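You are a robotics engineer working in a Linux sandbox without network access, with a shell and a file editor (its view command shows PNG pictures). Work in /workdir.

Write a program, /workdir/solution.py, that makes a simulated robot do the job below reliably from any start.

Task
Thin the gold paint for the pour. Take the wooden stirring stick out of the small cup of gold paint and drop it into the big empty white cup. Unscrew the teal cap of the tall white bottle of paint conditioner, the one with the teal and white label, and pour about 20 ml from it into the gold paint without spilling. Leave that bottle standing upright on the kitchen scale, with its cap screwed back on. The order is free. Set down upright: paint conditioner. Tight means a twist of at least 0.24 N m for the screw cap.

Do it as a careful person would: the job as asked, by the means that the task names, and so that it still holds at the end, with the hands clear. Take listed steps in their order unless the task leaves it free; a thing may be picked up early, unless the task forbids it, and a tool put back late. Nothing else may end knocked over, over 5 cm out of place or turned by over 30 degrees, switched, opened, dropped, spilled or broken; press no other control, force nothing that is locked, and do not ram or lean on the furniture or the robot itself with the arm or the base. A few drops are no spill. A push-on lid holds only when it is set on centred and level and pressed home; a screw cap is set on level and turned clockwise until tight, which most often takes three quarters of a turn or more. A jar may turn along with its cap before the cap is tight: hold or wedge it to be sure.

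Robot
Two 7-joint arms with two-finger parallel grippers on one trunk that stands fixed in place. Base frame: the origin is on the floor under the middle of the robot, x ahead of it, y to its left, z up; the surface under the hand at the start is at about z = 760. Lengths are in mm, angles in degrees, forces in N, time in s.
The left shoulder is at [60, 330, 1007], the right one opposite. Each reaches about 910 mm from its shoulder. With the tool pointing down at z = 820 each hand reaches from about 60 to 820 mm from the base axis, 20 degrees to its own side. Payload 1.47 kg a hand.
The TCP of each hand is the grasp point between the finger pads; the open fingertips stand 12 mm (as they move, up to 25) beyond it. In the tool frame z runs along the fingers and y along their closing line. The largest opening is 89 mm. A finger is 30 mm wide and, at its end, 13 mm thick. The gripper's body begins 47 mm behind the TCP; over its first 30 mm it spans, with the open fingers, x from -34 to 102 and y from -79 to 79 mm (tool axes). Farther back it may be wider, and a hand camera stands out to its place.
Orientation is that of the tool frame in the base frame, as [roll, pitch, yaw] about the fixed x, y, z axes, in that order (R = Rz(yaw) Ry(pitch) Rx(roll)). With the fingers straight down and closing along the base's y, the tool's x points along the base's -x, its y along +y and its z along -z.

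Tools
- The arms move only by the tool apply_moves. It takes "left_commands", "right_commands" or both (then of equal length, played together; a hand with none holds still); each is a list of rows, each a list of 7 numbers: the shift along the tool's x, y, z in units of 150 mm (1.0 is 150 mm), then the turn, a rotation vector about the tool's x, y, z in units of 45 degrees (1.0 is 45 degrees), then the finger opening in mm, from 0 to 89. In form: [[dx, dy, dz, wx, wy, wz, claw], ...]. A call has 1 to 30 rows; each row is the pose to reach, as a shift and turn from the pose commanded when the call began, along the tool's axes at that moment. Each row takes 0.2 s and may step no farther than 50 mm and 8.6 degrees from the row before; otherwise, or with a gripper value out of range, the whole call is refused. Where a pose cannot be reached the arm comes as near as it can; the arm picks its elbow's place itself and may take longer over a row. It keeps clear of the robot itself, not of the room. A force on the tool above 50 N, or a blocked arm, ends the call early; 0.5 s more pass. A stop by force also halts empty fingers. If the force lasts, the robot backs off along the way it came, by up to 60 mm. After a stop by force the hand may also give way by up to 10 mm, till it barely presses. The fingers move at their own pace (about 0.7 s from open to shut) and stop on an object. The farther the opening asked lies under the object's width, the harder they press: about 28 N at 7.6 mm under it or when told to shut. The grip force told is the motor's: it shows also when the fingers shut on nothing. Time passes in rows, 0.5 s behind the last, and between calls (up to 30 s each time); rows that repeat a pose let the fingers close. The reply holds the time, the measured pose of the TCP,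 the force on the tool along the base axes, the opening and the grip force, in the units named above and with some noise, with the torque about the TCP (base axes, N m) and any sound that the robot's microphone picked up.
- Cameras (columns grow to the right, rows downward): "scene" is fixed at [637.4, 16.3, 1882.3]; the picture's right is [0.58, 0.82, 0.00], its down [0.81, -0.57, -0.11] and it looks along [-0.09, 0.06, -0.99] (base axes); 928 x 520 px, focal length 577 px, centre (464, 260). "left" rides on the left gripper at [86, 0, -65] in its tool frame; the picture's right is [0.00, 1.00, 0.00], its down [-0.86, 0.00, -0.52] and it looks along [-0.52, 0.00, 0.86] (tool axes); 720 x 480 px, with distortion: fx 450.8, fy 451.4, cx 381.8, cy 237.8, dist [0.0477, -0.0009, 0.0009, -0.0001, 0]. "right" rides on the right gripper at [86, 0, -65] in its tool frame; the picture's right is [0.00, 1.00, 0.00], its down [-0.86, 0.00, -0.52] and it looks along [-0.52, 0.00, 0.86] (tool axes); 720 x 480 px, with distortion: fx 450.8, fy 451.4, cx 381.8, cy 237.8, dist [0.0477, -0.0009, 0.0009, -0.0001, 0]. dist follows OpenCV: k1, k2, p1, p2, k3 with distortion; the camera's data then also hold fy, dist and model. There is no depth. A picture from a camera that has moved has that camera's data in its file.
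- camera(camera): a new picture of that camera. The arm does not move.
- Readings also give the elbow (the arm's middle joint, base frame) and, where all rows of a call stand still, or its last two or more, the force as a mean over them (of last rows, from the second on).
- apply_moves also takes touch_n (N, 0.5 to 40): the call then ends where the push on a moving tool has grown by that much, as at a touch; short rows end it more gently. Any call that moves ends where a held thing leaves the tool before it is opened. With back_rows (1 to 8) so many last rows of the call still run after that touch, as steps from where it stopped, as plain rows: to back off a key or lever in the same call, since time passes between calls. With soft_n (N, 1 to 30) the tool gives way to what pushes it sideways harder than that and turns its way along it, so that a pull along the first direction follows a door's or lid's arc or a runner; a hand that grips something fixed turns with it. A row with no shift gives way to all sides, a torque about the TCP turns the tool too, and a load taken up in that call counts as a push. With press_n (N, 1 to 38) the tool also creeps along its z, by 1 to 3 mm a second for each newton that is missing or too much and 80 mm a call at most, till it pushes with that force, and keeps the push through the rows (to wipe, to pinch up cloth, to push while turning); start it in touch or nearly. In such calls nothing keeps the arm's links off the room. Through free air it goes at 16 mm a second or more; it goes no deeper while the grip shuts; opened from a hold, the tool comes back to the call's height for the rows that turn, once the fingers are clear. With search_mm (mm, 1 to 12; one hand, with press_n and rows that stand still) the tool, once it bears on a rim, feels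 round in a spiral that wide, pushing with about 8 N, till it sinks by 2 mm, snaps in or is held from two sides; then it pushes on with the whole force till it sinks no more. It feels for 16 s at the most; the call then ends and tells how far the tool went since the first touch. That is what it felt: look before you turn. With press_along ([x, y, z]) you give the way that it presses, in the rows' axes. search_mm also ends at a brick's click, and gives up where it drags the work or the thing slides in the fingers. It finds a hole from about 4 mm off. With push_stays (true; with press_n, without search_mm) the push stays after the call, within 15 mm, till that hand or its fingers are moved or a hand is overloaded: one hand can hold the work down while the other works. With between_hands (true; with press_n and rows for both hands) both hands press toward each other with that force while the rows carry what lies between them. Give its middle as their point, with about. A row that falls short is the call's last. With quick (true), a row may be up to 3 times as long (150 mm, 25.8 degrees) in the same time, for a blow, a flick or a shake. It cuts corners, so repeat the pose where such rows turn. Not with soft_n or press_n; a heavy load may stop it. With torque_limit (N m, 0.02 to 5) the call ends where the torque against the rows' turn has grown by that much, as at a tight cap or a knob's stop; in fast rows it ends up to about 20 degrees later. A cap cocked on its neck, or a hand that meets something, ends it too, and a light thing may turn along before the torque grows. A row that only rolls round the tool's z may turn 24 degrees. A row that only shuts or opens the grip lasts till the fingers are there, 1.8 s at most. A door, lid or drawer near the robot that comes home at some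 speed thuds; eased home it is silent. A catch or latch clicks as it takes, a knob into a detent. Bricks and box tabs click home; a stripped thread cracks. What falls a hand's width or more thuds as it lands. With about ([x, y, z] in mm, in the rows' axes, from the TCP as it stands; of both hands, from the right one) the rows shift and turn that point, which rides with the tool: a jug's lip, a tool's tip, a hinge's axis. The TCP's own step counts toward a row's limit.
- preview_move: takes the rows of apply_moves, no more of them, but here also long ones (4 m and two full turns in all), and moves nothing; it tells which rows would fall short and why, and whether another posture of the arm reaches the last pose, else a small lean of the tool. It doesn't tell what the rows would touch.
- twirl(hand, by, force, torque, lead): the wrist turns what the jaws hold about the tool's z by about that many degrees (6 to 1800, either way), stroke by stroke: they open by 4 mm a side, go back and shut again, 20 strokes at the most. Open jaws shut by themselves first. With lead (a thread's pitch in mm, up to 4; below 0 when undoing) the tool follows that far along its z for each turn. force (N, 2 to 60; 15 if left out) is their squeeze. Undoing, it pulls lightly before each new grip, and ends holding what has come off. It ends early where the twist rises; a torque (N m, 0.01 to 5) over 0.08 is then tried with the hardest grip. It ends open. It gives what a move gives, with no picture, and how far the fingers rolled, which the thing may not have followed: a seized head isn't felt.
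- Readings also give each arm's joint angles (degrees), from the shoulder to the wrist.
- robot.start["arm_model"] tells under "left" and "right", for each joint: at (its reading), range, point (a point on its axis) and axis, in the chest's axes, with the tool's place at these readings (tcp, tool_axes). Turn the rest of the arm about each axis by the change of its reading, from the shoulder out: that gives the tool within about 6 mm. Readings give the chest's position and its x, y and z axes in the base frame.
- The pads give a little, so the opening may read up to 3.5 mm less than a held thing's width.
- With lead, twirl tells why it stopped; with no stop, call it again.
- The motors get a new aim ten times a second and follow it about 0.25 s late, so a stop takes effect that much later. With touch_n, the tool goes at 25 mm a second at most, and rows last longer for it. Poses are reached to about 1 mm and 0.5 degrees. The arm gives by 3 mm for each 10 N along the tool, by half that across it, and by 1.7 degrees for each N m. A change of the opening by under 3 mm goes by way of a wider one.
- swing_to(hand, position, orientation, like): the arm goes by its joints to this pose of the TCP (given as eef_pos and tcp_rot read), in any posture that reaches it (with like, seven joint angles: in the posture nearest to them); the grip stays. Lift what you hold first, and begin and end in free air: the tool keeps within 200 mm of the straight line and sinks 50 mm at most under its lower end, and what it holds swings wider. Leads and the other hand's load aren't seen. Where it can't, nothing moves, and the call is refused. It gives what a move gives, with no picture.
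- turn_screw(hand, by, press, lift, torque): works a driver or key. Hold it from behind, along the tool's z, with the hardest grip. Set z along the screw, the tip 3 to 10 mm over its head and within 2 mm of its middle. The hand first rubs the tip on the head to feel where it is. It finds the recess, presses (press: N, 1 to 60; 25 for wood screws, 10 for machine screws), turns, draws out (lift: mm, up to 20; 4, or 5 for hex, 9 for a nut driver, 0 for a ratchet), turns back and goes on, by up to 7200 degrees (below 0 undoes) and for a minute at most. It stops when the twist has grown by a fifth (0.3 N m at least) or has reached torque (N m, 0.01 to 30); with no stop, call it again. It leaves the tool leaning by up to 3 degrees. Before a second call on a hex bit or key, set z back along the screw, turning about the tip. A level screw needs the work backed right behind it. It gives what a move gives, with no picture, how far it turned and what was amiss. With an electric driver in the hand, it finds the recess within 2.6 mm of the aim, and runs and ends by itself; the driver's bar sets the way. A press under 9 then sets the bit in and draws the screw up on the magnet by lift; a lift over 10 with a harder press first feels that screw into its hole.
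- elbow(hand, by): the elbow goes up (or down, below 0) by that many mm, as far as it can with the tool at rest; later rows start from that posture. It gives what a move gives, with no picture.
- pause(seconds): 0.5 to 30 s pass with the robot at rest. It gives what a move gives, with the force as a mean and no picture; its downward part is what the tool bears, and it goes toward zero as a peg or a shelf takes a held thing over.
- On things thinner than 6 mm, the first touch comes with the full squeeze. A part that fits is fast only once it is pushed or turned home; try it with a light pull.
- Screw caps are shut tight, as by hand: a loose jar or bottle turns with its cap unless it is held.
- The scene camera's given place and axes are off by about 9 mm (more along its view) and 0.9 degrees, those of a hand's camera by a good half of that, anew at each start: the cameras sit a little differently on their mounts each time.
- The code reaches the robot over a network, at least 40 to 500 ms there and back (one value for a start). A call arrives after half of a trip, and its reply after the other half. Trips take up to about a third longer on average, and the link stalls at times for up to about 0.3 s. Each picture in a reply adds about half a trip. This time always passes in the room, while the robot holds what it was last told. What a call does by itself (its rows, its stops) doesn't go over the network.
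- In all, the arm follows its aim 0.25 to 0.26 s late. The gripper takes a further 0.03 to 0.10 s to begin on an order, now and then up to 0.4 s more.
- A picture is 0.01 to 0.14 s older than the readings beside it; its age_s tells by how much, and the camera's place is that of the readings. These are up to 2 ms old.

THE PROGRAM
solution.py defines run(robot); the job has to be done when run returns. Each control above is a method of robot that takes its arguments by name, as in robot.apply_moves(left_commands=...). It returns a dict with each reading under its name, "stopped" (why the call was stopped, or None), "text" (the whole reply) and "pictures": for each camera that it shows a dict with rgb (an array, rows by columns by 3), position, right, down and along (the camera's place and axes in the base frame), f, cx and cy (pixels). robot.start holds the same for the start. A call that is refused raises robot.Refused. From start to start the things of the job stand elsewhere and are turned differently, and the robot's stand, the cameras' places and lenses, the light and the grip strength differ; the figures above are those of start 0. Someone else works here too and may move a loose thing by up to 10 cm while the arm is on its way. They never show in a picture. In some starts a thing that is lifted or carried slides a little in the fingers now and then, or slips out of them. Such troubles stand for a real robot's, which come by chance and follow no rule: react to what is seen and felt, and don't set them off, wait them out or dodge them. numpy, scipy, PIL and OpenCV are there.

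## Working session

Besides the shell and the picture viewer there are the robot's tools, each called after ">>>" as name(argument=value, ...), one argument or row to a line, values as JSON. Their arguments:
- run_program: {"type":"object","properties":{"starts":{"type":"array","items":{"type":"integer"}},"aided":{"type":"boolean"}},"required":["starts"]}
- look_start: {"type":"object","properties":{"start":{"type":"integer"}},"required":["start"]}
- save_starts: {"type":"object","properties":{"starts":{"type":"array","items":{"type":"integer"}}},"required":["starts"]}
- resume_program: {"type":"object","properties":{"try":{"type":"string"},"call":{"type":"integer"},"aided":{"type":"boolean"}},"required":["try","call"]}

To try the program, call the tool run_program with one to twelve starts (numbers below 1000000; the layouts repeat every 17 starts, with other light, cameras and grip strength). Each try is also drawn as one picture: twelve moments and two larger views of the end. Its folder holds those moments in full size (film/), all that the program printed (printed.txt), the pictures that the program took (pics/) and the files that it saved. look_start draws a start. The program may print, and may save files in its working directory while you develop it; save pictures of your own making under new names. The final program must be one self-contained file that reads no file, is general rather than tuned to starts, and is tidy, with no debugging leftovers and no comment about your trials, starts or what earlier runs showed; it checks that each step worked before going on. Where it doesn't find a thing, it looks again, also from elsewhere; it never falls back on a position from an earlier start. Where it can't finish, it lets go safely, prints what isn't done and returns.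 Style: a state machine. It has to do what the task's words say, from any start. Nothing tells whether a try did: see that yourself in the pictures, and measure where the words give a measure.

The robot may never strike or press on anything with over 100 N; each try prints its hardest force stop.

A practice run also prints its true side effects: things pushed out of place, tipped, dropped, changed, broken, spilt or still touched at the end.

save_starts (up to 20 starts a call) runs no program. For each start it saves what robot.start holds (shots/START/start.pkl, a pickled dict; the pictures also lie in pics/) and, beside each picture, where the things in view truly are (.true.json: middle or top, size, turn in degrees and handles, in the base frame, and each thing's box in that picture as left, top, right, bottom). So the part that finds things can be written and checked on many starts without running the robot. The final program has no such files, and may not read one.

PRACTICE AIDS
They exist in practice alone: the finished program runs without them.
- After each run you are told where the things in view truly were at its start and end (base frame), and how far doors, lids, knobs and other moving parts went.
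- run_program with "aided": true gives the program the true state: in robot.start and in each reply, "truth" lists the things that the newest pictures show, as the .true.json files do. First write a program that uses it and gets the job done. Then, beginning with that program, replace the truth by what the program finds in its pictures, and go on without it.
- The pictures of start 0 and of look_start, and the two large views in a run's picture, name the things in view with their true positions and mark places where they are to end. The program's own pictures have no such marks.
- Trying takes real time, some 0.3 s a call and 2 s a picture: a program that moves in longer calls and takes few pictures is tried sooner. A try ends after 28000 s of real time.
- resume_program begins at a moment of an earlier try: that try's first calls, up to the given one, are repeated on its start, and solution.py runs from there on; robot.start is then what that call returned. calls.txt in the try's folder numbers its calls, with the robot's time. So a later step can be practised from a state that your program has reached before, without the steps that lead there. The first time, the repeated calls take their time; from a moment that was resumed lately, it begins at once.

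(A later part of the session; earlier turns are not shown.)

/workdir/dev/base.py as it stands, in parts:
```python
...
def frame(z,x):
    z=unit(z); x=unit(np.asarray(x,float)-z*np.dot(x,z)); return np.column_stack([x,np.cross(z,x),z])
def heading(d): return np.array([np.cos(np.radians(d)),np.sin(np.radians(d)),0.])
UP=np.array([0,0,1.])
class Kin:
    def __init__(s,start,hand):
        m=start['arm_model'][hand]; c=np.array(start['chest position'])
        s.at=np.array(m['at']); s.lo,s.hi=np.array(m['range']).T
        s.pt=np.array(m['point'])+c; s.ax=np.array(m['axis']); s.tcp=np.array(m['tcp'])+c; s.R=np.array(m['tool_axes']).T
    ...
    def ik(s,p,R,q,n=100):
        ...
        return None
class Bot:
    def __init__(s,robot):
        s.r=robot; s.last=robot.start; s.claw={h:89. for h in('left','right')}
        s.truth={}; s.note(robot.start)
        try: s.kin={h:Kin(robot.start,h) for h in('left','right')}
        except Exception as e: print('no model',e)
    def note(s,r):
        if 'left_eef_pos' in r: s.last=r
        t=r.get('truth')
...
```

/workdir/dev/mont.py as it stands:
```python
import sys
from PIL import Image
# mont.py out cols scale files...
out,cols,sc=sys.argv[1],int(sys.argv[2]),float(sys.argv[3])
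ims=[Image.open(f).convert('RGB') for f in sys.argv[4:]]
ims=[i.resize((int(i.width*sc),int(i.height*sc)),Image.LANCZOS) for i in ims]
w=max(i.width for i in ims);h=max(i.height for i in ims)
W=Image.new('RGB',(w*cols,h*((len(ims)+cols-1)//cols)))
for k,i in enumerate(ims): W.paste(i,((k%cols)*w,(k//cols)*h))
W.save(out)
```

View /tmp/a.png

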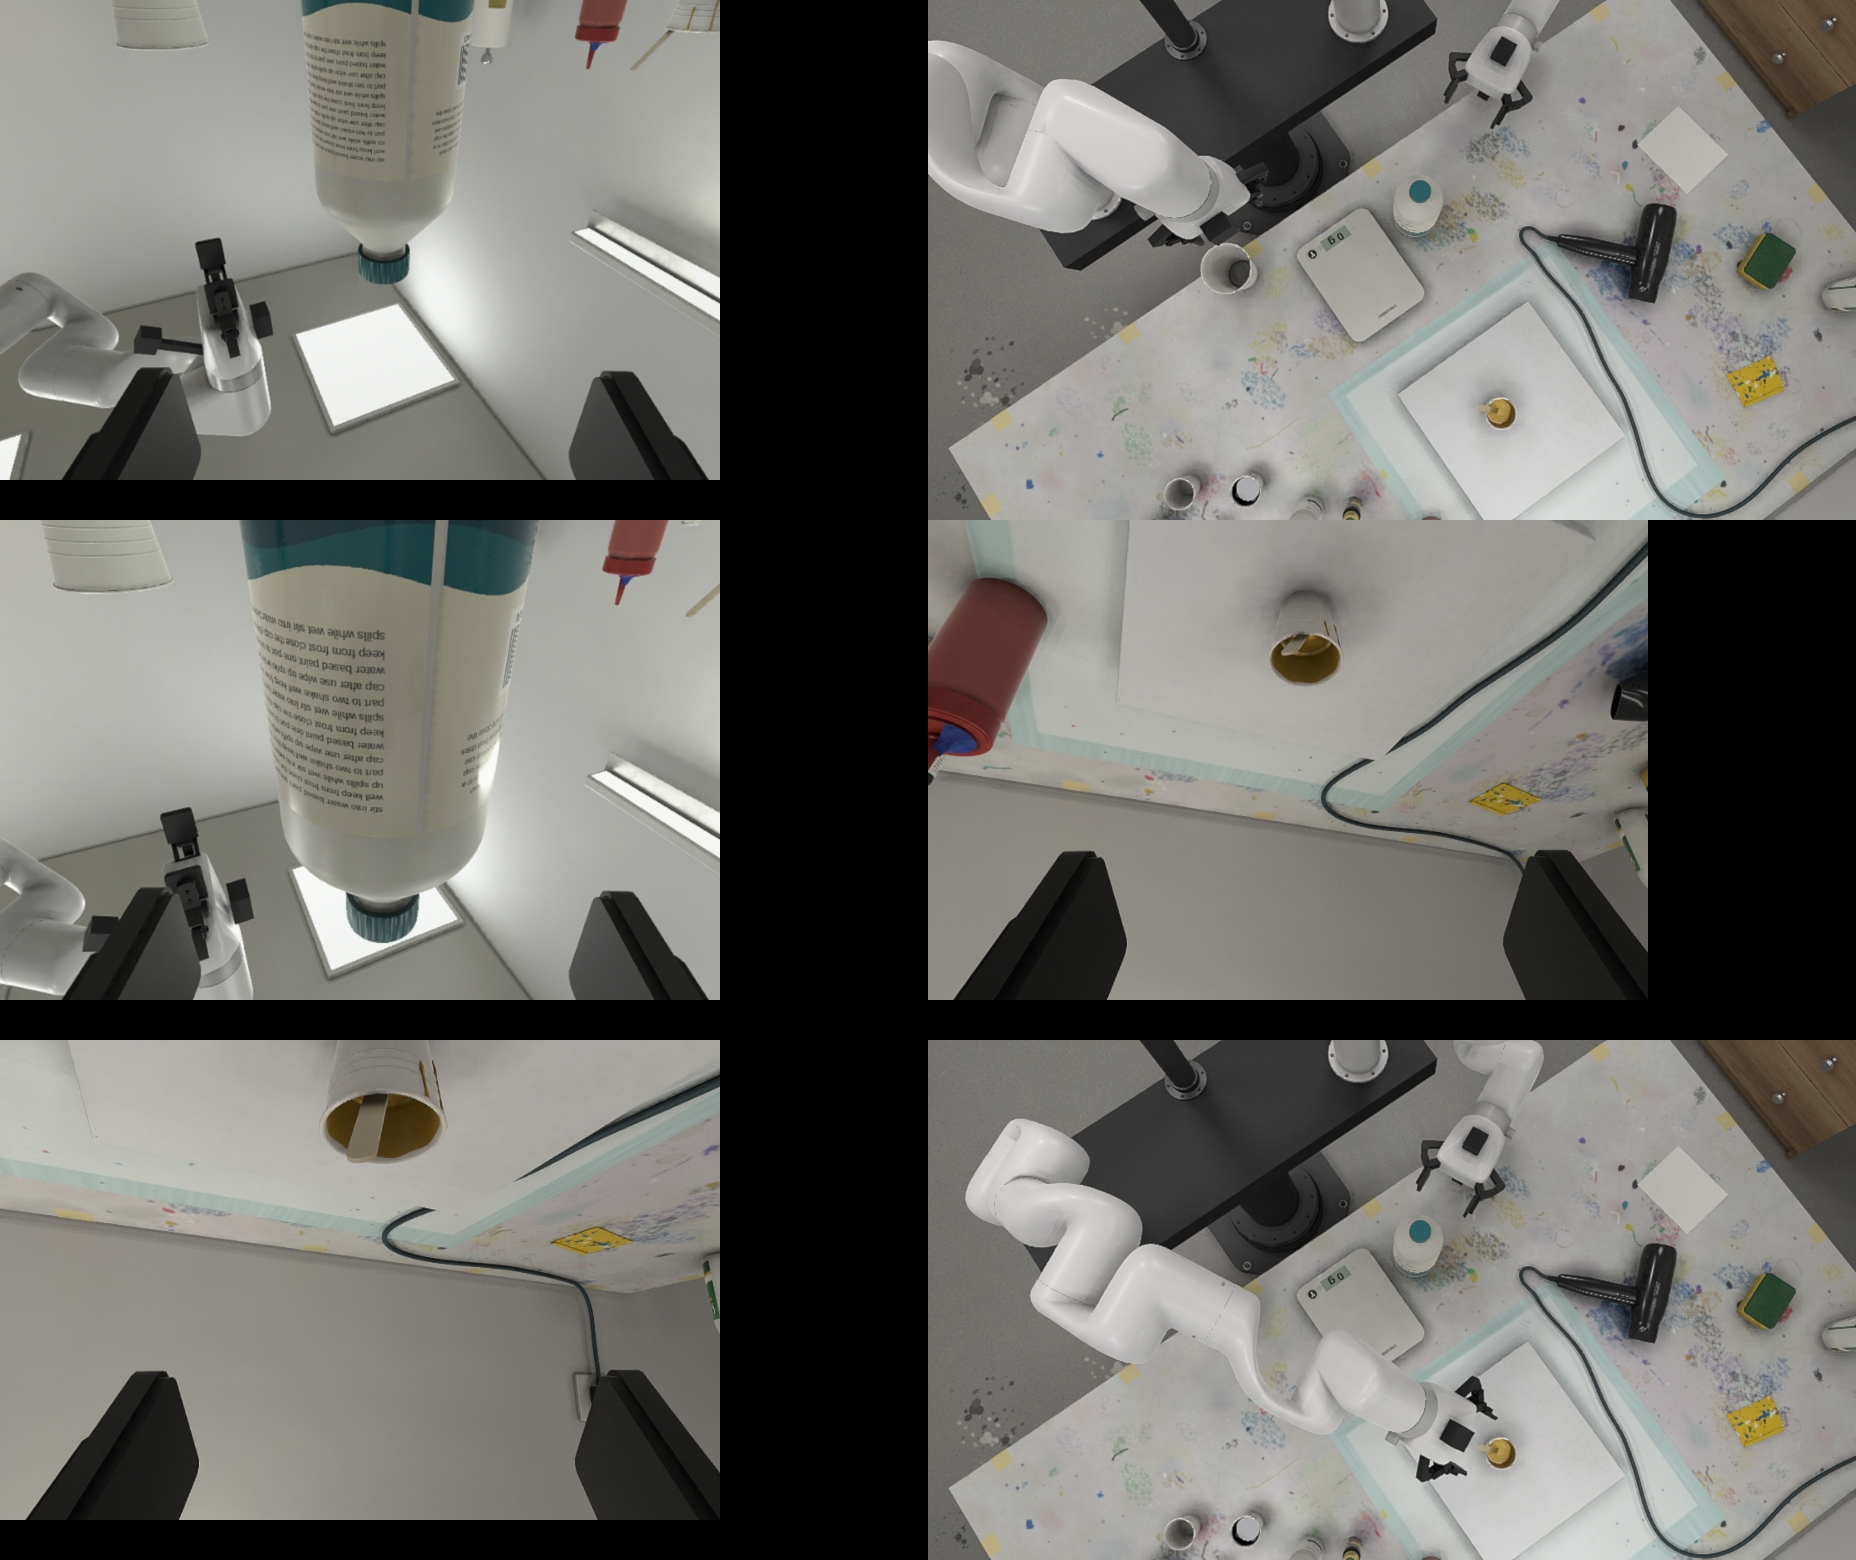

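```bash
cd /workdir/dev; cat > camlib.py <<'E'
import json,numpy as np,cv2
from PIL import Image
def load(stem):
    p=json.load(open(stem+'.json')); p['rgb']=np.array(Image.open(stem+'.png').convert('RGB')); return p
def proj(p,X):
    X=np.asarray(X,float); d=X-np.array(p['position'])
    x=d@np.array(p['right']);y=d@np.array(p['down']);z=d@np.array(p['along'])
    x=x/z;y=y/z
    k=p.get('dist',[0]*5); r2=x*x+y*y; s=1+k[0]*r2+k[1]*r2**2+k[4]*r2**3
    xd=x*s+2*k[2]*x*y+k[3]*(r2+2*x*x); yd=y*s+k[2]*(r2+2*y*y)+2*k[3]*x*y
    return np.stack([xd*p['f']+p['cx'],yd*p.get('fy',p['f'])+p['cy']],-1)
def plane(p,o,u,v,ur,vr,res):
    U,V=np.meshgrid(np.arange(*ur,res),np.arange(vr[0],vr[1],res if vr[1]>vr[0] else -res))
    m=proj(p,np.array(o)+U[...,None]*np.array(u)+V[...,None]*np.array(v)).astype(np.float32)
    return cv2.remap(p['rgb'],m[...,0],m[...,1],cv2.INTER_CUBIC)
E
python3 - <<'E'
from camlib import *
out=[]
for n in('004','007'):
    p=load(f'../runs/002_start0/pics/{n}_left')
    o=np.array([485,176,760.]); d=o-p['position']; d[2]=0; d/=np.linalg.norm(d)
    im=plane(p,o,[d[1],-d[0],0],[0,0,1],(-60,60),(240,60),0.25).copy()
    for h in range(60,240,10):
        y=int((240-h)*4); cv2.line(im,(0,y),(20,y),(255,0,0)); cv2.putText(im,str(h),(22,y+4),0,0.4,(255,0,0))
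    for x in range(-60,60,10): cv2.line(im,((x+60)*4,0),((x+60)*4,20),(255,0,0))
    out.append(im)
Image.fromarray(np.hstack(out)).save('/tmp/a.png')
E
```

```text
(no output)
```

View /tmp/a.png

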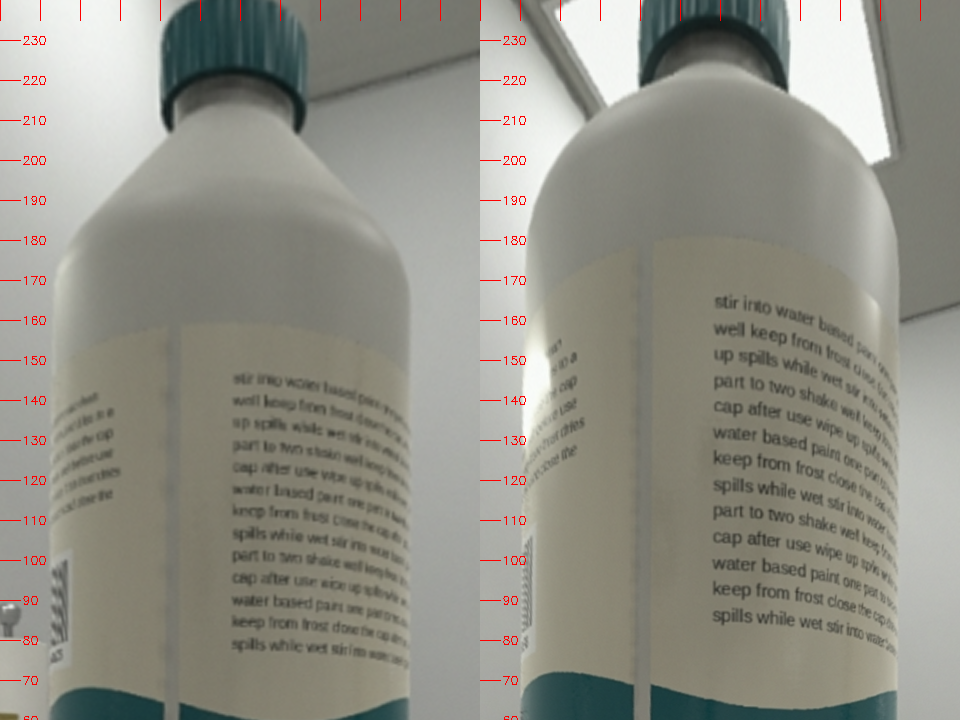

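```bash
cd /workdir/dev; python3 - <<'E'
s=open('base.py').read()
s=s[:s.index('class Bot')]
s+='''
import warnings; warnings.filterwarnings('ignore')
class Bot:
    def __init__(s,robot):
        import pickle
        s.r=robot; s.last=robot.start
        s.claw={h:(89. if robot.start[h+'_grip_force']<5 else 0.) for h in('left','right')}
        s.truth={}; s.note(robot.start)
        st=robot.start if 'arm_model' in robot.start else pickle.load(open('/workdir/shots/0/start.pkl','rb'))
        s.kin={h:Kin(st,h) for h in('left','right')}
        s.cmd={h:s.pose(h) for h in('left','right')}
    def note(s,r):
        if 'left_eef_pos' in r: s.last=r
        for x in r.get('truth') or []: s.truth[x['name']]=x
        return r
    def pose(s,h):
        return np.array(s.last[h+'_eef_pos']),Rot.from_euler('xyz',s.last[h+'_tcp_rot'],degrees=True).as_matrix()
    def q(s,h): return np.array(s.last[h+'_joint angles'])
    def rows(s,h,path,claw):
        p,R=s.cmd[h]
        return [list(R.T@(a-p)/150)+list(Rot.from_matrix(R.T@B).as_rotvec(degrees=True)/45)+[claw] for a,B in path]
    def go(s,h,p1=None,R1=None,step=35,turn=7,claw=None,hold=1,**kw):
        p,R=s.cmd[h]
        p1=p if p1 is None else np.array(p1,float); R1=R if R1 is None else R1
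        if claw is not None: s.claw[h]=claw
        w=Rot.from_matrix(R.T@R1).as_rotvec()
        n=int(max(1,np.ceil(np.linalg.norm(p1-p)/step),np.ceil(np.degrees(np.linalg.norm(w))/turn)))
        path=[(p+(p1-p)*k/n,R@Rot.from_rotvec(w*k/n).as_matrix()) for k in range(1,n+1)]+[(p1,R1)]*hold
        return s.path(h,path,**kw)
    def path(s,h,path,**kw):
        while path:
            r=s.note(s.r.apply_moves(**{h+'_commands':s.rows(h,path[:30],s.claw[h])},**kw)); s.cmd[h]=path[:30][-1]; path=path[30:]
            s.extra(r)
            if r['stopped']: print('STOP',r['stopped']); s.cmd[h]=s.pose(h); break
        return r
    def extra(s,r):
        for l in r['text'].split('\\n'):
            if not any(k in l for k in('_eef_pos','_tcp_rot','t_force','_ft_torque','_opening','_grip_force','_joint angles','_elbow','chest ','time_s','joints allow','mean force')): print('   >>',l)
    def swing(s,h,p,R,like=None):
        kw={} if like is None else {'like':[float(x) for x in like]}
        r=s.note(s.r.swing_to(hand=h,position=[float(x) for x in p],orientation=[float(x) for x in Rot.from_matrix(R).as_euler('xyz',degrees=True)],**kw))
        s.cmd[h]=(np.array(p,float),R); s.extra(r); return r
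    def cam(s,c): return s.note(s.r.camera(camera=c))['pictures'][c]
    def show(s,tag,h):
        l=s.last; p,R=s.pose(h); print(tag,'t',l['time_s'],l[h+'_eef_pos'],'err',p-s.cmd[h][0],Rot.from_matrix(R@s.cmd[h][1].T).as_rotvec(degrees=True),'F',l[h+'_force'],l.get(h+'_mean force'),'T',l[h+'_ft_torque'],'op',l[h+'_opening'],l[h+'_grip_force'],'q',np.round(l[h+'_joint angles']).astype(int))
    def T(s,n): return np.array(s.truth[n].get('centre',s.truth[n].get('top')))
DOWN=frame(-UP,[-1,0,0])
'''
open('base.py','w').write(s)
E
cat > e2.py <<'E'
def run(robot):
    b=Bot(robot)
    B=b.T('paint conditioner bottle'); S=b.T('kitchen scale pan')
    psi=-65; H=122
    R=frame(heading(psi),-UP); u=heading(psi)
    g=np.r_[B[:2],760+H]
    p=g-u*120
    q=b.kin['left'].ik(p+[0,0,150],R,[0,0,-30,140,90,100,10])
    b.swing('left',p+[0,0,150],R,q); b.show('sw','left')
    b.go('left',p); b.show('pre','left')
    b.go('left',g-u*60); b.show('60','left'); b.cam('left')
    b.go('left',g+u*1,step=10,touch_n=4); b.show('in','left'); b.cam('left')
    b.go('left',claw=0); b.show('grip','left')
    b.go('left',g+[0,0,60],step=15); b.show('lift','left')
    b.note(robot.pause(seconds=10)); b.show('lift','left'); b.cam('left'); print(b.truth['paint conditioner bottle'])
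    s=S+[0,0,H]
    b.go('left',s+[0,0,30],step=25); b.show('over','left')
    b.go('left',s+[0,0,6],step=10); b.show('over','left')
    b.go('left',s+[0,0,-6],step=2,touch_n=6); b.show('down','left')
    b.go('left',claw=89); b.show('open','left')
    b.cam('scene'); print(b.truth['paint conditioner bottle'])
    # right hand above the cap, camera on the far side
    az=10
    Rr=frame(-UP,heading(az))
    c=S+[0,0,226]
    q=b.kin['right'].ik(c+[0,0,90],Rr,[35,10,0,100,0,90,30]); print(q)
    b.swing('right',c+[0,0,90],Rr,q); b.show('sw','right'); b.cam('right')
    b.go('left',claw=0); b.show('grip','left'); b.cam('scene'); print(b.truth['screw cap'])
    c=b.T('screw cap')+[0,0,12]
    b.go('right',c+[0,0,30],claw=50); b.cam('right')
    b.go('right',c,step=10,touch_n=5); b.show('cap','right'); b.cam('right')
    b.go('right',claw=0); b.show('cap','right'); b.cam('right')
    for k in range(3):
        r=b.note(robot.twirl(hand='right',by=-360,force=30,lead=-3,torque=1.0)); b.extra(r); print(r['stopped']); b.show('tw','right'); b.show('tw','left'); b.cam('right'); print(b.truth['screw cap'])
        if r['right_grip_force']>5: break
E
cat base.py e2.py > ../solution.py
```

```text
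(no output)
```

>>> run_program(
  starts=[0],
  aided=true,
)

```text
start 0: the program ran to its end; ended at 90 s after 29 calls; force stops 0; side effects: conditioner is still touched; conditioner/cap is still touched; picture: runs/003_start0/film.png
truly, at the start (base frame, mm): gold stirring stick middle [860.0, 73.0, 852.0], turned -145.0 degrees; big cup middle [385.0, -171.0, 819.0], turned 158.0 degrees; paint conditioner bottle middle [485.0, 176.0, 869.0], turned 9.0 degrees; gold paint cup middle [874.0, 82.0, 829.0], turned -90.0 degrees; kitchen scale pan top [538.0, 20.0, 778.0], turned -90.0 degrees; screw cap middle [485.0, 176.0, 973.0], turned 9.0 degrees; kitchen scale tare button middle [434.0, -35.0, 779.0], slid to -0.0 (shut 0.0, open 2.0); kitchen scale middle [520.0, 20.0, 769.0], turned -90.0 degrees
truly, at the end (base frame, mm): gold stirring stick middle [860.0, 73.0, 852.0], turned -145.0 degrees; big cup middle [385.0, -171.0, 819.0], turned 158.0 degrees; paint conditioner bottle middle [538.0, 19.0, 887.0], turned 10.0 degrees; gold paint cup middle [874.0, 82.0, 829.0], turned -90.0 degrees; screw cap middle [539.0, 19.0, 1005.0], turned -161.0 degrees; kitchen scale middle [520.0, 20.0, 769.0], turned -90.0 degrees; riser block middle [777.0, -24.0, 772.0], turned -91.0 degrees; canvas middle [900.0, 100.0, 791.0], turned -90.0 degrees; gold paint flip lid middle [873.0, -240.0, 858.0], turned to -0.0 degrees (shut 0.0, open 150.0); flip-top cap middle [873.0, -240.0, 848.0], turned -168.0 degrees; metallic gold paint bottle middle [873.0, -240.0, 806.0], turned -168.0 degrees; absorbent pad middle [956.0, 101.0, 761.0]
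truly, parts that move: kitchen scale tare button slides from 0 (shut) to 2 (open) mm: -0 at the start, -0 to -0 on the way, -0 at the end; hair dryer switch slides from 0 (shut) to 20 (open) mm: -0 at the start, -0 to -0 on the way, -0 at the end; gold paint flip lid turns from 0 (shut) to 150 (open) degrees: -0 at the start, -0 to -0 on the way, -0 at the end
t 32.1 [537.7, 19.1, 900.4] err [0. 0. 0.] [0. 0. 0.] F [0.0, 0.0, -3.7] None T [-0.01, -0.03, 0.0] op 82.5 28.1 q [ 21  22  -6 135 129  77  19]
open t 33.4 [537.7, 19.1, 900.5] err [0.  0.  0.1] [ 0. -0. -0.] F [-0.1, 0.5, 0.3] [0.13, -0.1, -0.83] T [0.04, 0.01, 0.03] op 88.9 0.0 q [ 21  22  -6 135 129  77  19]
{'name': 'paint conditioner bottle', 'centre': [538.0, 19.0, 887.0], 'size': [86.0, 86.0, 219.0], 'yaw': 9.0, 'tilt': 0, 'foot_top_z': [778.0, 997.0]}
[35.61 26.66  0.96 60.32 -0.43 93.01 26.45]
sw t 38.0 [538.2, 19.9, 1094.5] err [ 0.2 -0.1  0.5] [-0.02  0.1   0.1 ] F [0.0, -0.3, -0.4] None T [-0.05, 0.05, 0.04] op 89.0 0.1 q [37 27 -1 60  0 93 26]
grip t 40.1 [537.8, 19.2, 900.3] err [ 0.1  0.1 -0.1] [-0.   -0.03 -0.  ] F [0.7, 0.5, 0.1] [-0.23, -0.21, 0.07] T [-0.01, -0.02, 0.03] op 82.6 27.8 q [ 21  22  -6 135 129  77  19]
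{'name': 'screw cap', 'centre': [538.0, 19.0, 991.0], 'size': [35.0, 35.0, 18.0], 'yaw': 10.0, 'tilt': 0, 'foot_top_z': [982.0, 1000.0]}
cap t 44.2 [538.0, 18.6, 1004.4] err [ 0.  -0.4  1.4] [-0.02  0.1   0.2 ] F [0.9, -0.1, -1.0] None T [-0.03, 0.0, 0.03] op 49.7 0.0 q [36 23  0 80  0 77 26]
cap t 46.1 [537.9, 18.9, 1004.7] err [-0.1 -0.1  1.7] [0.08 0.12 0.2 ] F [-0.8, 0.3, 0.5] [-0.21, 0.57, 0.28] T [0.01, 0.02, 0.0] op 34.7 28.0 q [36 23  0 80  0 77 26]
   >> fingers rolled: -360.0
   >> strokes: 3
None
tw t 72.1 [538.4, 19.0, 1008.3] err [0.4 0.  5.3] [   0.34   -0.1  -179.9 ] F [0.3, -0.3, -0.7] [0.12, -0.02, -0.03] T [0.0, -0.01, 0.01] op 52.0 0.0 q [  15   26   29   79  -12   78 -146]
tw t 72.1 [537.8, 19.2, 900.3] err [ 0.1  0.1 -0.1] [-0.   -0.04 -0.  ] F [0.1, -0.1, 0.2] [-0.05, -0.33, 0.18] T [-0.01, 0.04, 0.05] op 82.6 27.4 q [ 21  22  -6 135 129  77  19]
{'name': 'screw cap', 'centre': [538.0, 19.0, 995.0], 'size': [35.0, 35.0, 18.0], 'yaw': 10.0, 'tilt': 0, 'foot_top_z': [986.0, 1004.0]}
   >> fingers rolled: -190.0
   >> strokes: 2
   >> stopped: it has come off its thread and is still held
it has come off its thread and is still held
tw t 90.0 [538.6, 18.9, 1015.0] err [ 0.6 -0.1 12. ] [   0.25    0.22 -170.1 ] F [-0.6, -0.7, -0.5] None T [0.02, 0.03, -0.03] op 34.6 27.6 q [  12   26   32   78  -14   79 -156]
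tw t 90.0 [537.8, 19.1, 900.3] err [ 0.1  0.  -0.1] [-0.   -0.05 -0.  ] F [0.4, -0.2, 0.6] None T [-0.04, -0.02, -0.08] op 82.6 28.0 q [ 21  22  -6 135 129  77  19]
{'name': 'screw cap', 'centre': [539.0, 19.0, 1005.0], 'size': [35.0, 35.0, 18.0], 'yaw': -161.0, 'tilt': 0, 'foot_top_z': [996.0, 1014.0]}
```

```bash
cd /workdir/runs/003_start0; head -14 printed.txt | cut -c1-260; cat calls.txt | tr '\n' ';'; ls pics/*.png
python3 /workdir/dev/mont.py /tmp/a.png 3 0.8 $(ls pics/*.png | grep -v 000_ | grep -v scene| head -9)
```

```text
sw t 4.5 [434.2, 285.2, 1031.3] err [-0.09  0.44 -0.7 ] [ 0.11  0.17 -0.  ] F [-0.4, -0.2, -0.4] None T [-0.03, -0.01, 0.03] op 88.4 0.1 q [ -3 -12 -31 151  80  90  40]
pre t 6.4 [432.5, 287.3, 884.6] err [-1.79  2.54  2.6 ] [ 0.1  -0.03  0.  ] F [-0.3, -0.2, -0.3] None T [0.0, 0.0, 0.0] op 88.4 0.1 q [ -5  21 -30 147  85 102  14]
60 t 7.7 [458.6, 232.2, 885.1] err [-1.04  1.82  3.1 ] [ 0.1 -0.  -0.1] F [-0.6, 0.5, -0.9] None T [0.02, -0.05, 0.0] op 88.4 0.1 q [  1  19 -24 148  95  96  15]
in t 11.4 [484.8, 176.0, 882.5] err [-0.62  0.91  0.5 ] [0.2  0.02 0.  ] F [0.3, -0.2, -0.8] None T [-0.03, 0.01, -0.04] op 88.4 0.0 q [  6  20 -18 146 106  92  16]
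grip t 13.4 [484.7, 176.1, 882.6] err [-0.72  1.01  0.6 ] [0.1  0.02 0.  ] F [0.1, -1.0, 0.3] [-0.11, 0.17, 0.37] T [-0.2, 0.0, 0.02] op 82.5 27.6 q [  6  20 -18 146 106  92  16]
lift t 15.3 [482.7, 175.0, 942.4] err [-2.3 -1.   0.4] [ 0.09  0.04 -0.  ] F [0.5, -0.3, -6.1] None T [-0.02, 0.01, 0.02] op 82.5 27.9 q [  7   6 -18 150 104  86  24]
lift t 26.1 [482.7, 175.1, 942.3] err [-2.3 -0.9  0.3] [ 0.09  0.03 -0.  ] F [-0.4, 0.9, -6.0] [-0.07, 0.03, -6.13] T [0.0, 0.02, -0.01] op 82.5 28.1 q [  7   7 -18 150 104  86  24]
{'name': 'paint conditioner bottle', 'centre': [483.0, 175.0, 929.0], 'size': [86.0, 86.0, 219.0], 'yaw': 9.0, 'tilt': 0, 'foot_top_z': [820.0, 1039.0]}
over t 28.7 [537.7, 20.9, 930.1] err [-0.3  0.9  0.1] [ 0.18  0.08 -0.  ] F [0.3, -0.5, -5.4] None T [-0.02, -0.03, 0.03] op 82.5 27.7 q [ 20  17  -4 136 128  74  22]
over t 30.2 [537.7, 20.5, 906.3] err [-0.3  0.5  0.3] [ 0.18  0.08 -0.  ] F [-0.3, 0.0, -5.7] None T [-0.08, 0.01, 0.0] op 82.5 27.7 q [ 22  21  -6 135 129  76  20]
   >> stopped in row 6 (left hand): the force on the tool changed by as much as was asked; the commanded pose now lies on the row's line, as far along as the tool got
STOP stopped in row 6 (left hand): the force on the tool changed by as much as was asked; the commanded pose now lies on the row's line, as far along as the tool got
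down t 32.1 [537.7, 19.1, 900.4] err [0. 0. 0.] [0. 0. 0.] F [0.0, 0.0, -3.7] None T [-0.01, -0.03, 0.0] op 82.5 28.1 q [ 21  22  -6 135 129  77  19]
open t 33.4 [537.7, 19.1, 900.5] err [0.  0.  0.1] [ 0. -0. -0.] F [-0.1, 0.5, 0.3] [0.13, -0.1, -0.83] T [0.04, 0.01, 0.03] op 88.9 0.0 q [ 21  22  -6 135 129  77  19]
1 4.5 s swing_to;2 6.4 s apply_moves;3 7.7 s apply_moves;4 7.9 s camera;5 11.4 s apply_moves;6 11.8 s camera;7 13.4 s apply_moves;8 15.3 s apply_moves;9 26.1 s pause;10 26.2 s camera;11 28.7 s apply_moves;12 30.2 s apply_moves;13 32.1 s apply_moves;14 33.4 s apply_moves;15 33.6 s camera;16 38.0 s swing_to;17 38.2 s camera;18 40.1 s apply_moves;19 40.4 s camera;20 41.8 s apply_moves;21 42.0 s camera;22 44.2 s apply_moves;23 44.5 s camera;24 46.1 s apply_moves;25 46.3 s camera;26 72.1 s twirl;27 72.3 s camera;28 90.0 s twirl;29 90.2 s camera;pics/000_left.png
pics/000_right.png
pics/000_scene.png
pics/005_left.png
pics/007_left.png
pics/013_left.png
pics/019_scene.png
pics/021_right.png
pics/024_scene.png
pics/026_right.png
pics/028_right.png
pics/031_right.png
pics/034_right.png
pics/037_right.png
```

View /tmp/a.png

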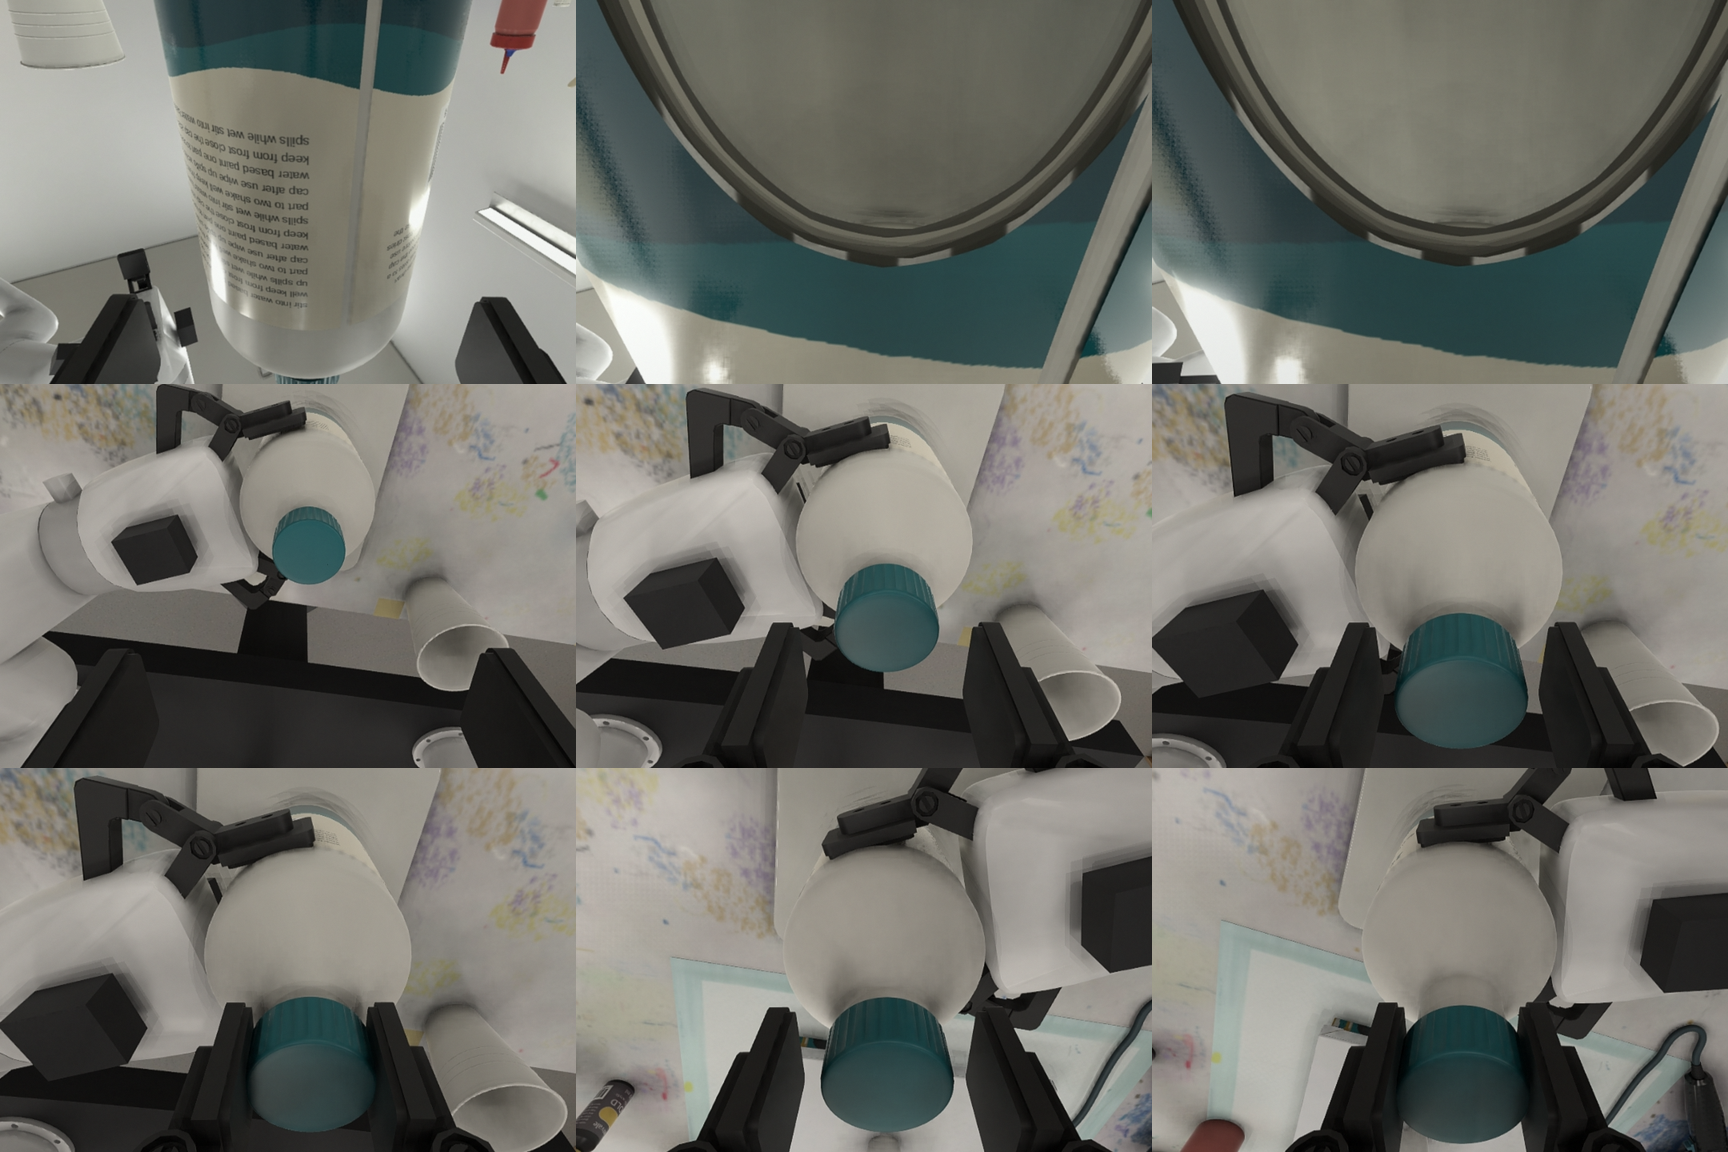

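```bash
cd /workdir/dev; cat >> base.py <<'E'
def tilted(az,el): return heading(az)*np.cos(np.radians(el))-UP*np.sin(np.radians(el))
CAM=np.array([86,0,-65.]); CAMZ=np.array([-0.5172,0,0.8559])
def look(target,az,el,dist,off=0):
    """tool pose whose camera looks along (az, el) at target; camera on top"""
    R=frame(tilted(az,el-31.1-off),tilted(az,el-31.1-off-90))
    c=np.array(target,float)-tilted(az,el)*dist
    return c-R@CAM,R
def settle(b,h,n=2):
    goal=b.cmd[h]
    for _ in range(n):
        p,R=b.pose(h); e=goal[0]-p
        if np.linalg.norm(e)<0.5: break
        b.go(h,b.cmd[h][0]+e)
    b.cmd[h]=(b.pose(h)[0],goal[1])
E
cat > e3.py <<'E'
def run(robot):
    b=Bot(robot)
    B=b.T('paint conditioner bottle'); S=b.T('kitchen scale pan'); G=b.T('gold paint cup'); C=b.T('big cup')
    st=b.truth['gold stirring stick']; ax=tilted(st['yaw'],-st['tilt']); top=np.array(st['centre'])+ax*57
    p,R=look(G+[0,0,40],25,65,230)
    q=b.kin['right'].ik(p,R,[25,30,0,70,0,60,0]); print(q)
    b.swing('right',p,R,q); b.show('sw','right'); b.cam('right')
    for az,el,d in((-5,60,200),(60,60,200)):
        p,R=look(G+[0,0,40],az,el,d); b.go('right',p,R); b.show('look','right'); b.cam('right')
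    z=tilted(35,38); R=frame(z,UP); g=top-ax*20-z*20
    b.go('right',g-z*50,R,claw=40); b.show('pre','right'); b.cam('right')
    b.go('right',g,step=10,touch_n=3); b.show('at','right'); b.cam('right')
    b.go('right',claw=0); b.show('grip','right'); b.cam('right')
    b.go('right',g+ax*40,step=8);b.go('right',g+ax*60+UP*60,step=12); b.show('lift','right'); b.cam('right'); print(b.truth['gold stirring stick'])
    axt=R.T@ax; held=R.T@(top-ax*57-g)
    az=np.degrees(np.arctan2(C[1]+330,C[0]-60))
    R=frame(tilted(az,38+34),tilted(az,38+34-90))
    p=np.r_[C[:2],878+60+57]-R@held
    b.go('right',p,R,step=30); b.show('over','right'); b.cam('right'); print(b.truth['gold stirring stick'])
    b.go('right',p-UP*140,step=15,touch_n=3); b.show('in','right'); b.cam('right')
    b.go('right',claw=30); b.go('right',p); b.cam('right'); print(b.truth.get('gold stirring stick'))
    psi=-65; H=122
    R=frame(heading(psi),-UP); u=heading(psi)
    g=np.r_[B[:2],760+H]
    p=g-u*120
    q=b.kin['left'].ik(p+[0,0,150],R,[0,0,-30,140,90,100,10])
    b.swing('left',p+[0,0,150],R,q); b.show('sw','left')
    b.go('left',p); b.show('pre','left'); b.note(robot.pause(seconds=1)); b.show('pre','left')
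    b.go('left',g-u*60); b.show('60','left'); settle(b,'left'); b.show('60','left')
    b.go('left',g+u*1,step=10,touch_n=4); b.show('in','left')
    b.go('left',claw=0); b.show('grip','left')
    b.go('left',g+[0,0,60],step=15); b.show('lift','left')
    s=S+[0,0,H]; R=frame(heading(-50),-UP)
    b.go('left',s+[0,0,30],R,step=25); b.show('over','left')
    b.go('left',s+[0,0,6],step=10); b.show('over','left')
    b.go('left',s+[0,0,-6],step=2,touch_n=6); b.show('down','left')
    b.go('left',claw=89); b.show('open','left')
    D=S+[-100,0,0]
    p,R=look(D,60,62,260); b.go('right',p+UP*80,R); b.go('right',p,R,claw=50); b.show('read','right'); b.cam('right')
    b.go('left',claw=0); b.show('grip','left'); b.cam('scene'); print(b.truth['screw cap'])
    c=b.T('screw cap')+[0,0,12]; Rr=frame(-UP,heading(10))
    b.go('right',b.cmd['right'][0]*[1,1,0]+UP*1060)
    b.go('right',c+[0,0,50],Rr,claw=50); b.show('cap','right')
    b.go('right',c,step=10,touch_n=5); b.show('cap','right')
    r=b.note(robot.twirl(hand='right',by=-900,force=30,lead=-4,torque=1.0)); b.extra(r); b.show('tw','right'); b.cam('right'); print(b.truth['screw cap'])
    b.cmd['right']=b.pose('right'); b.claw['right']=0
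    b.go('right',b.cmd['right'][0]+UP*50,step=10); b.show('up','right'); b.cam('right')
    b.go('right',None,Rr); b.show('up','right'); b.cam('right')
    b.go('left',claw=89)
    p,R=look(D,60,62,260); b.go('right',p*[1,1,0]+UP*1060,R); b.go('right',p,R); b.show('read','right'); b.cam('right')
    b.go('left',claw=0); b.show('grip','left'); b.cam('scene')
E
cat base.py e3.py > ../solution.py
```

```text
(no output)
```

>>> run_program(
  starts=[0],
  aided=true,
)

```text
start 0: the program ran to its end; ended at 110 s after 54 calls; force stops 0; side effects: conditioner is still touched; conditioner/cap is still touched; picture: runs/004_start0/film.png
truly, at the start (base frame, mm): gold stirring stick middle [860.0, 73.0, 852.0], turned -145.0 degrees; big cup middle [385.0, -171.0, 819.0], turned 158.0 degrees; paint conditioner bottle middle [485.0, 176.0, 869.0], turned 9.0 degrees; gold paint cup middle [874.0, 82.0, 829.0], turned -90.0 degrees; kitchen scale pan top [538.0, 20.0, 778.0], turned -90.0 degrees; screw cap middle [485.0, 176.0, 973.0], turned 9.0 degrees; kitchen scale tare button middle [434.0, -35.0, 779.0], slid to -0.0 (shut 0.0, open 2.0); kitchen scale middle [520.0, 20.0, 769.0], turned -90.0 degrees
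truly, at the end (base frame, mm): big cup middle [385.0, -171.0, 819.0], turned 158.0 degrees; paint conditioner bottle middle [539.0, 21.0, 887.0], turned 25.0 degrees; gold paint cup middle [874.0, 82.0, 829.0], turned -90.0 degrees; kitchen scale pan top [538.0, 20.0, 778.0], turned -90.0 degrees; screw cap middle [541.0, 25.0, 1045.0], turned 78.0 degrees; kitchen scale middle [520.0, 20.0, 769.0], turned -90.0 degrees; kitchen scale tare button middle [434.0, -35.0, 779.0], slid to -0.0 (shut 0.0, open 2.0); riser block middle [777.0, -24.0, 772.0], turned -91.0 degrees; riser block middle [777.0, 223.0, 772.0], turned -94.0 degrees; canvas middle [900.0, 100.0, 791.0], turned -90.0 degrees; gold paint flip lid middle [873.0, -240.0, 858.0], turned to -0.0 degrees (shut 0.0, open 150.0); flip-top cap middle [873.0, -240.0, 848.0], turned -168.0 degrees; metallic gold paint bottle middle [873.0, -240.0, 806.0], turned -168.0 degrees; absorbent pad middle [956.0, 101.0, 761.0]
truly, parts that move: kitchen scale tare button slides from 0 (shut) to 2 (open) mm: -0 at the start, -0 to -0 on the way, -0 at the end; gold paint flip lid turns from 0 (shut) to 150 (open) degrees: -0 at the start, -0 to -0 on the way, -0 at the end; hair dryer switch slides from 0 (shut) to 20 (open) mm: -0 at the start, -0 to -0 on the way, -0 at the end
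 [0.21, -0.1, -0.75] T [0.01, -0.01, -0.02] op 88.6 0.0 q [ 24  18  -2 141 151  72  10]
read t 64.7 [382.4, -77.7, 900.6] err [-0.37 -2.04  0.21] [ 0.2  -0.06 -0.01] F [0.1, -0.1, 0.0] None T [0.02, 0.02, 0.0] op 50.1 0.1 q [  14  -20   17  162  123   34 -139]
grip t 66.9 [538.4, 21.8, 903.2] err [ 0.   0.1 -0.1] [0.01 0.   0.  ] F [-0.9, 0.6, -0.5] [0.22, -0.13, 0.2] T [-0.05, -0.02, 0.09] op 83.0 28.0 q [ 24  18  -2 141 151  72  10]
{'name': 'screw cap', 'centre': [539.0, 22.0, 991.0], 'size': [35.0, 35.0, 18.0], 'yaw': 25.0, 'tilt': 0, 'foot_top_z': [982.0, 1000.0]}
cap t 72.2 [537.7, 21.1, 1052.7] err [-1.3 -0.9 -0.3] [-0.12  0.08 -0.3 ] F [-0.2, 0.1, -0.3] None T [-0.03, -0.05, -0.02] op 50.1 0.0 q [  3  33  51  69 -25  89  40]
cap t 75.2 [538.7, 19.5, 1004.1] err [-0.3 -2.5  1.1] [-0.  -0.  -0.3] F [0.5, -0.4, 0.4] None T [0.0, 0.0, 0.0] op 50.1 0.1 q [ -1  33  53  78 -26  81  42]
   >> fingers rolled: -390.0
   >> strokes: 3
   >> stopped: it has come off its thread and is still held
tw t 98.8 [538.9, 21.1, 1013.4] err [-0.1 -0.9 10.4] [  -0.25   -0.11 -150.2 ] F [0.7, 0.2, 0.5] None T [0.01, -0.01, -0.02] op 35.2 27.4 q [  -8   43   71   75  -40   89 -162]
{'name': 'screw cap', 'centre': [539.0, 21.0, 1000.0], 'size': [35.0, 35.0, 18.0], 'yaw': 55.0, 'tilt': 0, 'foot_top_z': [991.0, 1009.0]}
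up t 101.3 [539.2, 20.6, 1063.2] err [ 0.3 -0.5 -0.2] [ 0.08  0.06 -0.  ] F [-0.6, -0.5, 0.7] None T [-0.02, -0.01, 0.06] op 35.2 27.9 q [  -3   42   70   65  -39   96 -164]
   >> right hand out of reach, approached as far as the arm can: row 4 (row 4: joint 7 at its end (1 is at the shoulder); short by 0.0 mm and 5.0 degrees)
up t 103.8 [539.0, 21.4, 1062.8] err [ 0.1  0.3 -0.6] [  -0.07    0.1  -127.7 ] F [-0.1, 0.1, 0.8] None T [0.01, 0.0, 0.01] op 35.2 28.1 q [  -2   68  111   62  -78  118 -175]
   >> right hand out of reach, approached as far as the arm can: row 1 (row 1: joint 7 at its end (1 is at the shoulder); short by 16.0 mm and 6.0 degrees)
   >> right hand out of reach, approached as far as the arm can: row 1 (row 1: joint 7 at its end (1 is at the shoulder); short by 25.0 mm and 0.0 degrees)
read t 108.2 [541.6, 24.6, 1058.3] err [158.83 100.26 157.91] [  41.43   76.24 -155.22] F [0.0, -0.1, 0.5] None T [0.0, -0.03, 0.02] op 35.2 27.9 q [   3   75  123   60  -93  126 -176]
grip t 109.9 [538.5, 21.8, 903.2] err [ 0.1  0.1 -0.1] [0.02 0.   0.  ] F [-0.3, 0.4, 0.3] [0.08, 0.03, 0.04] T [-0.05, 0.05, 0.05] op 82.9 28.2 q [ 24  18  -2 141 151  72  10]
```

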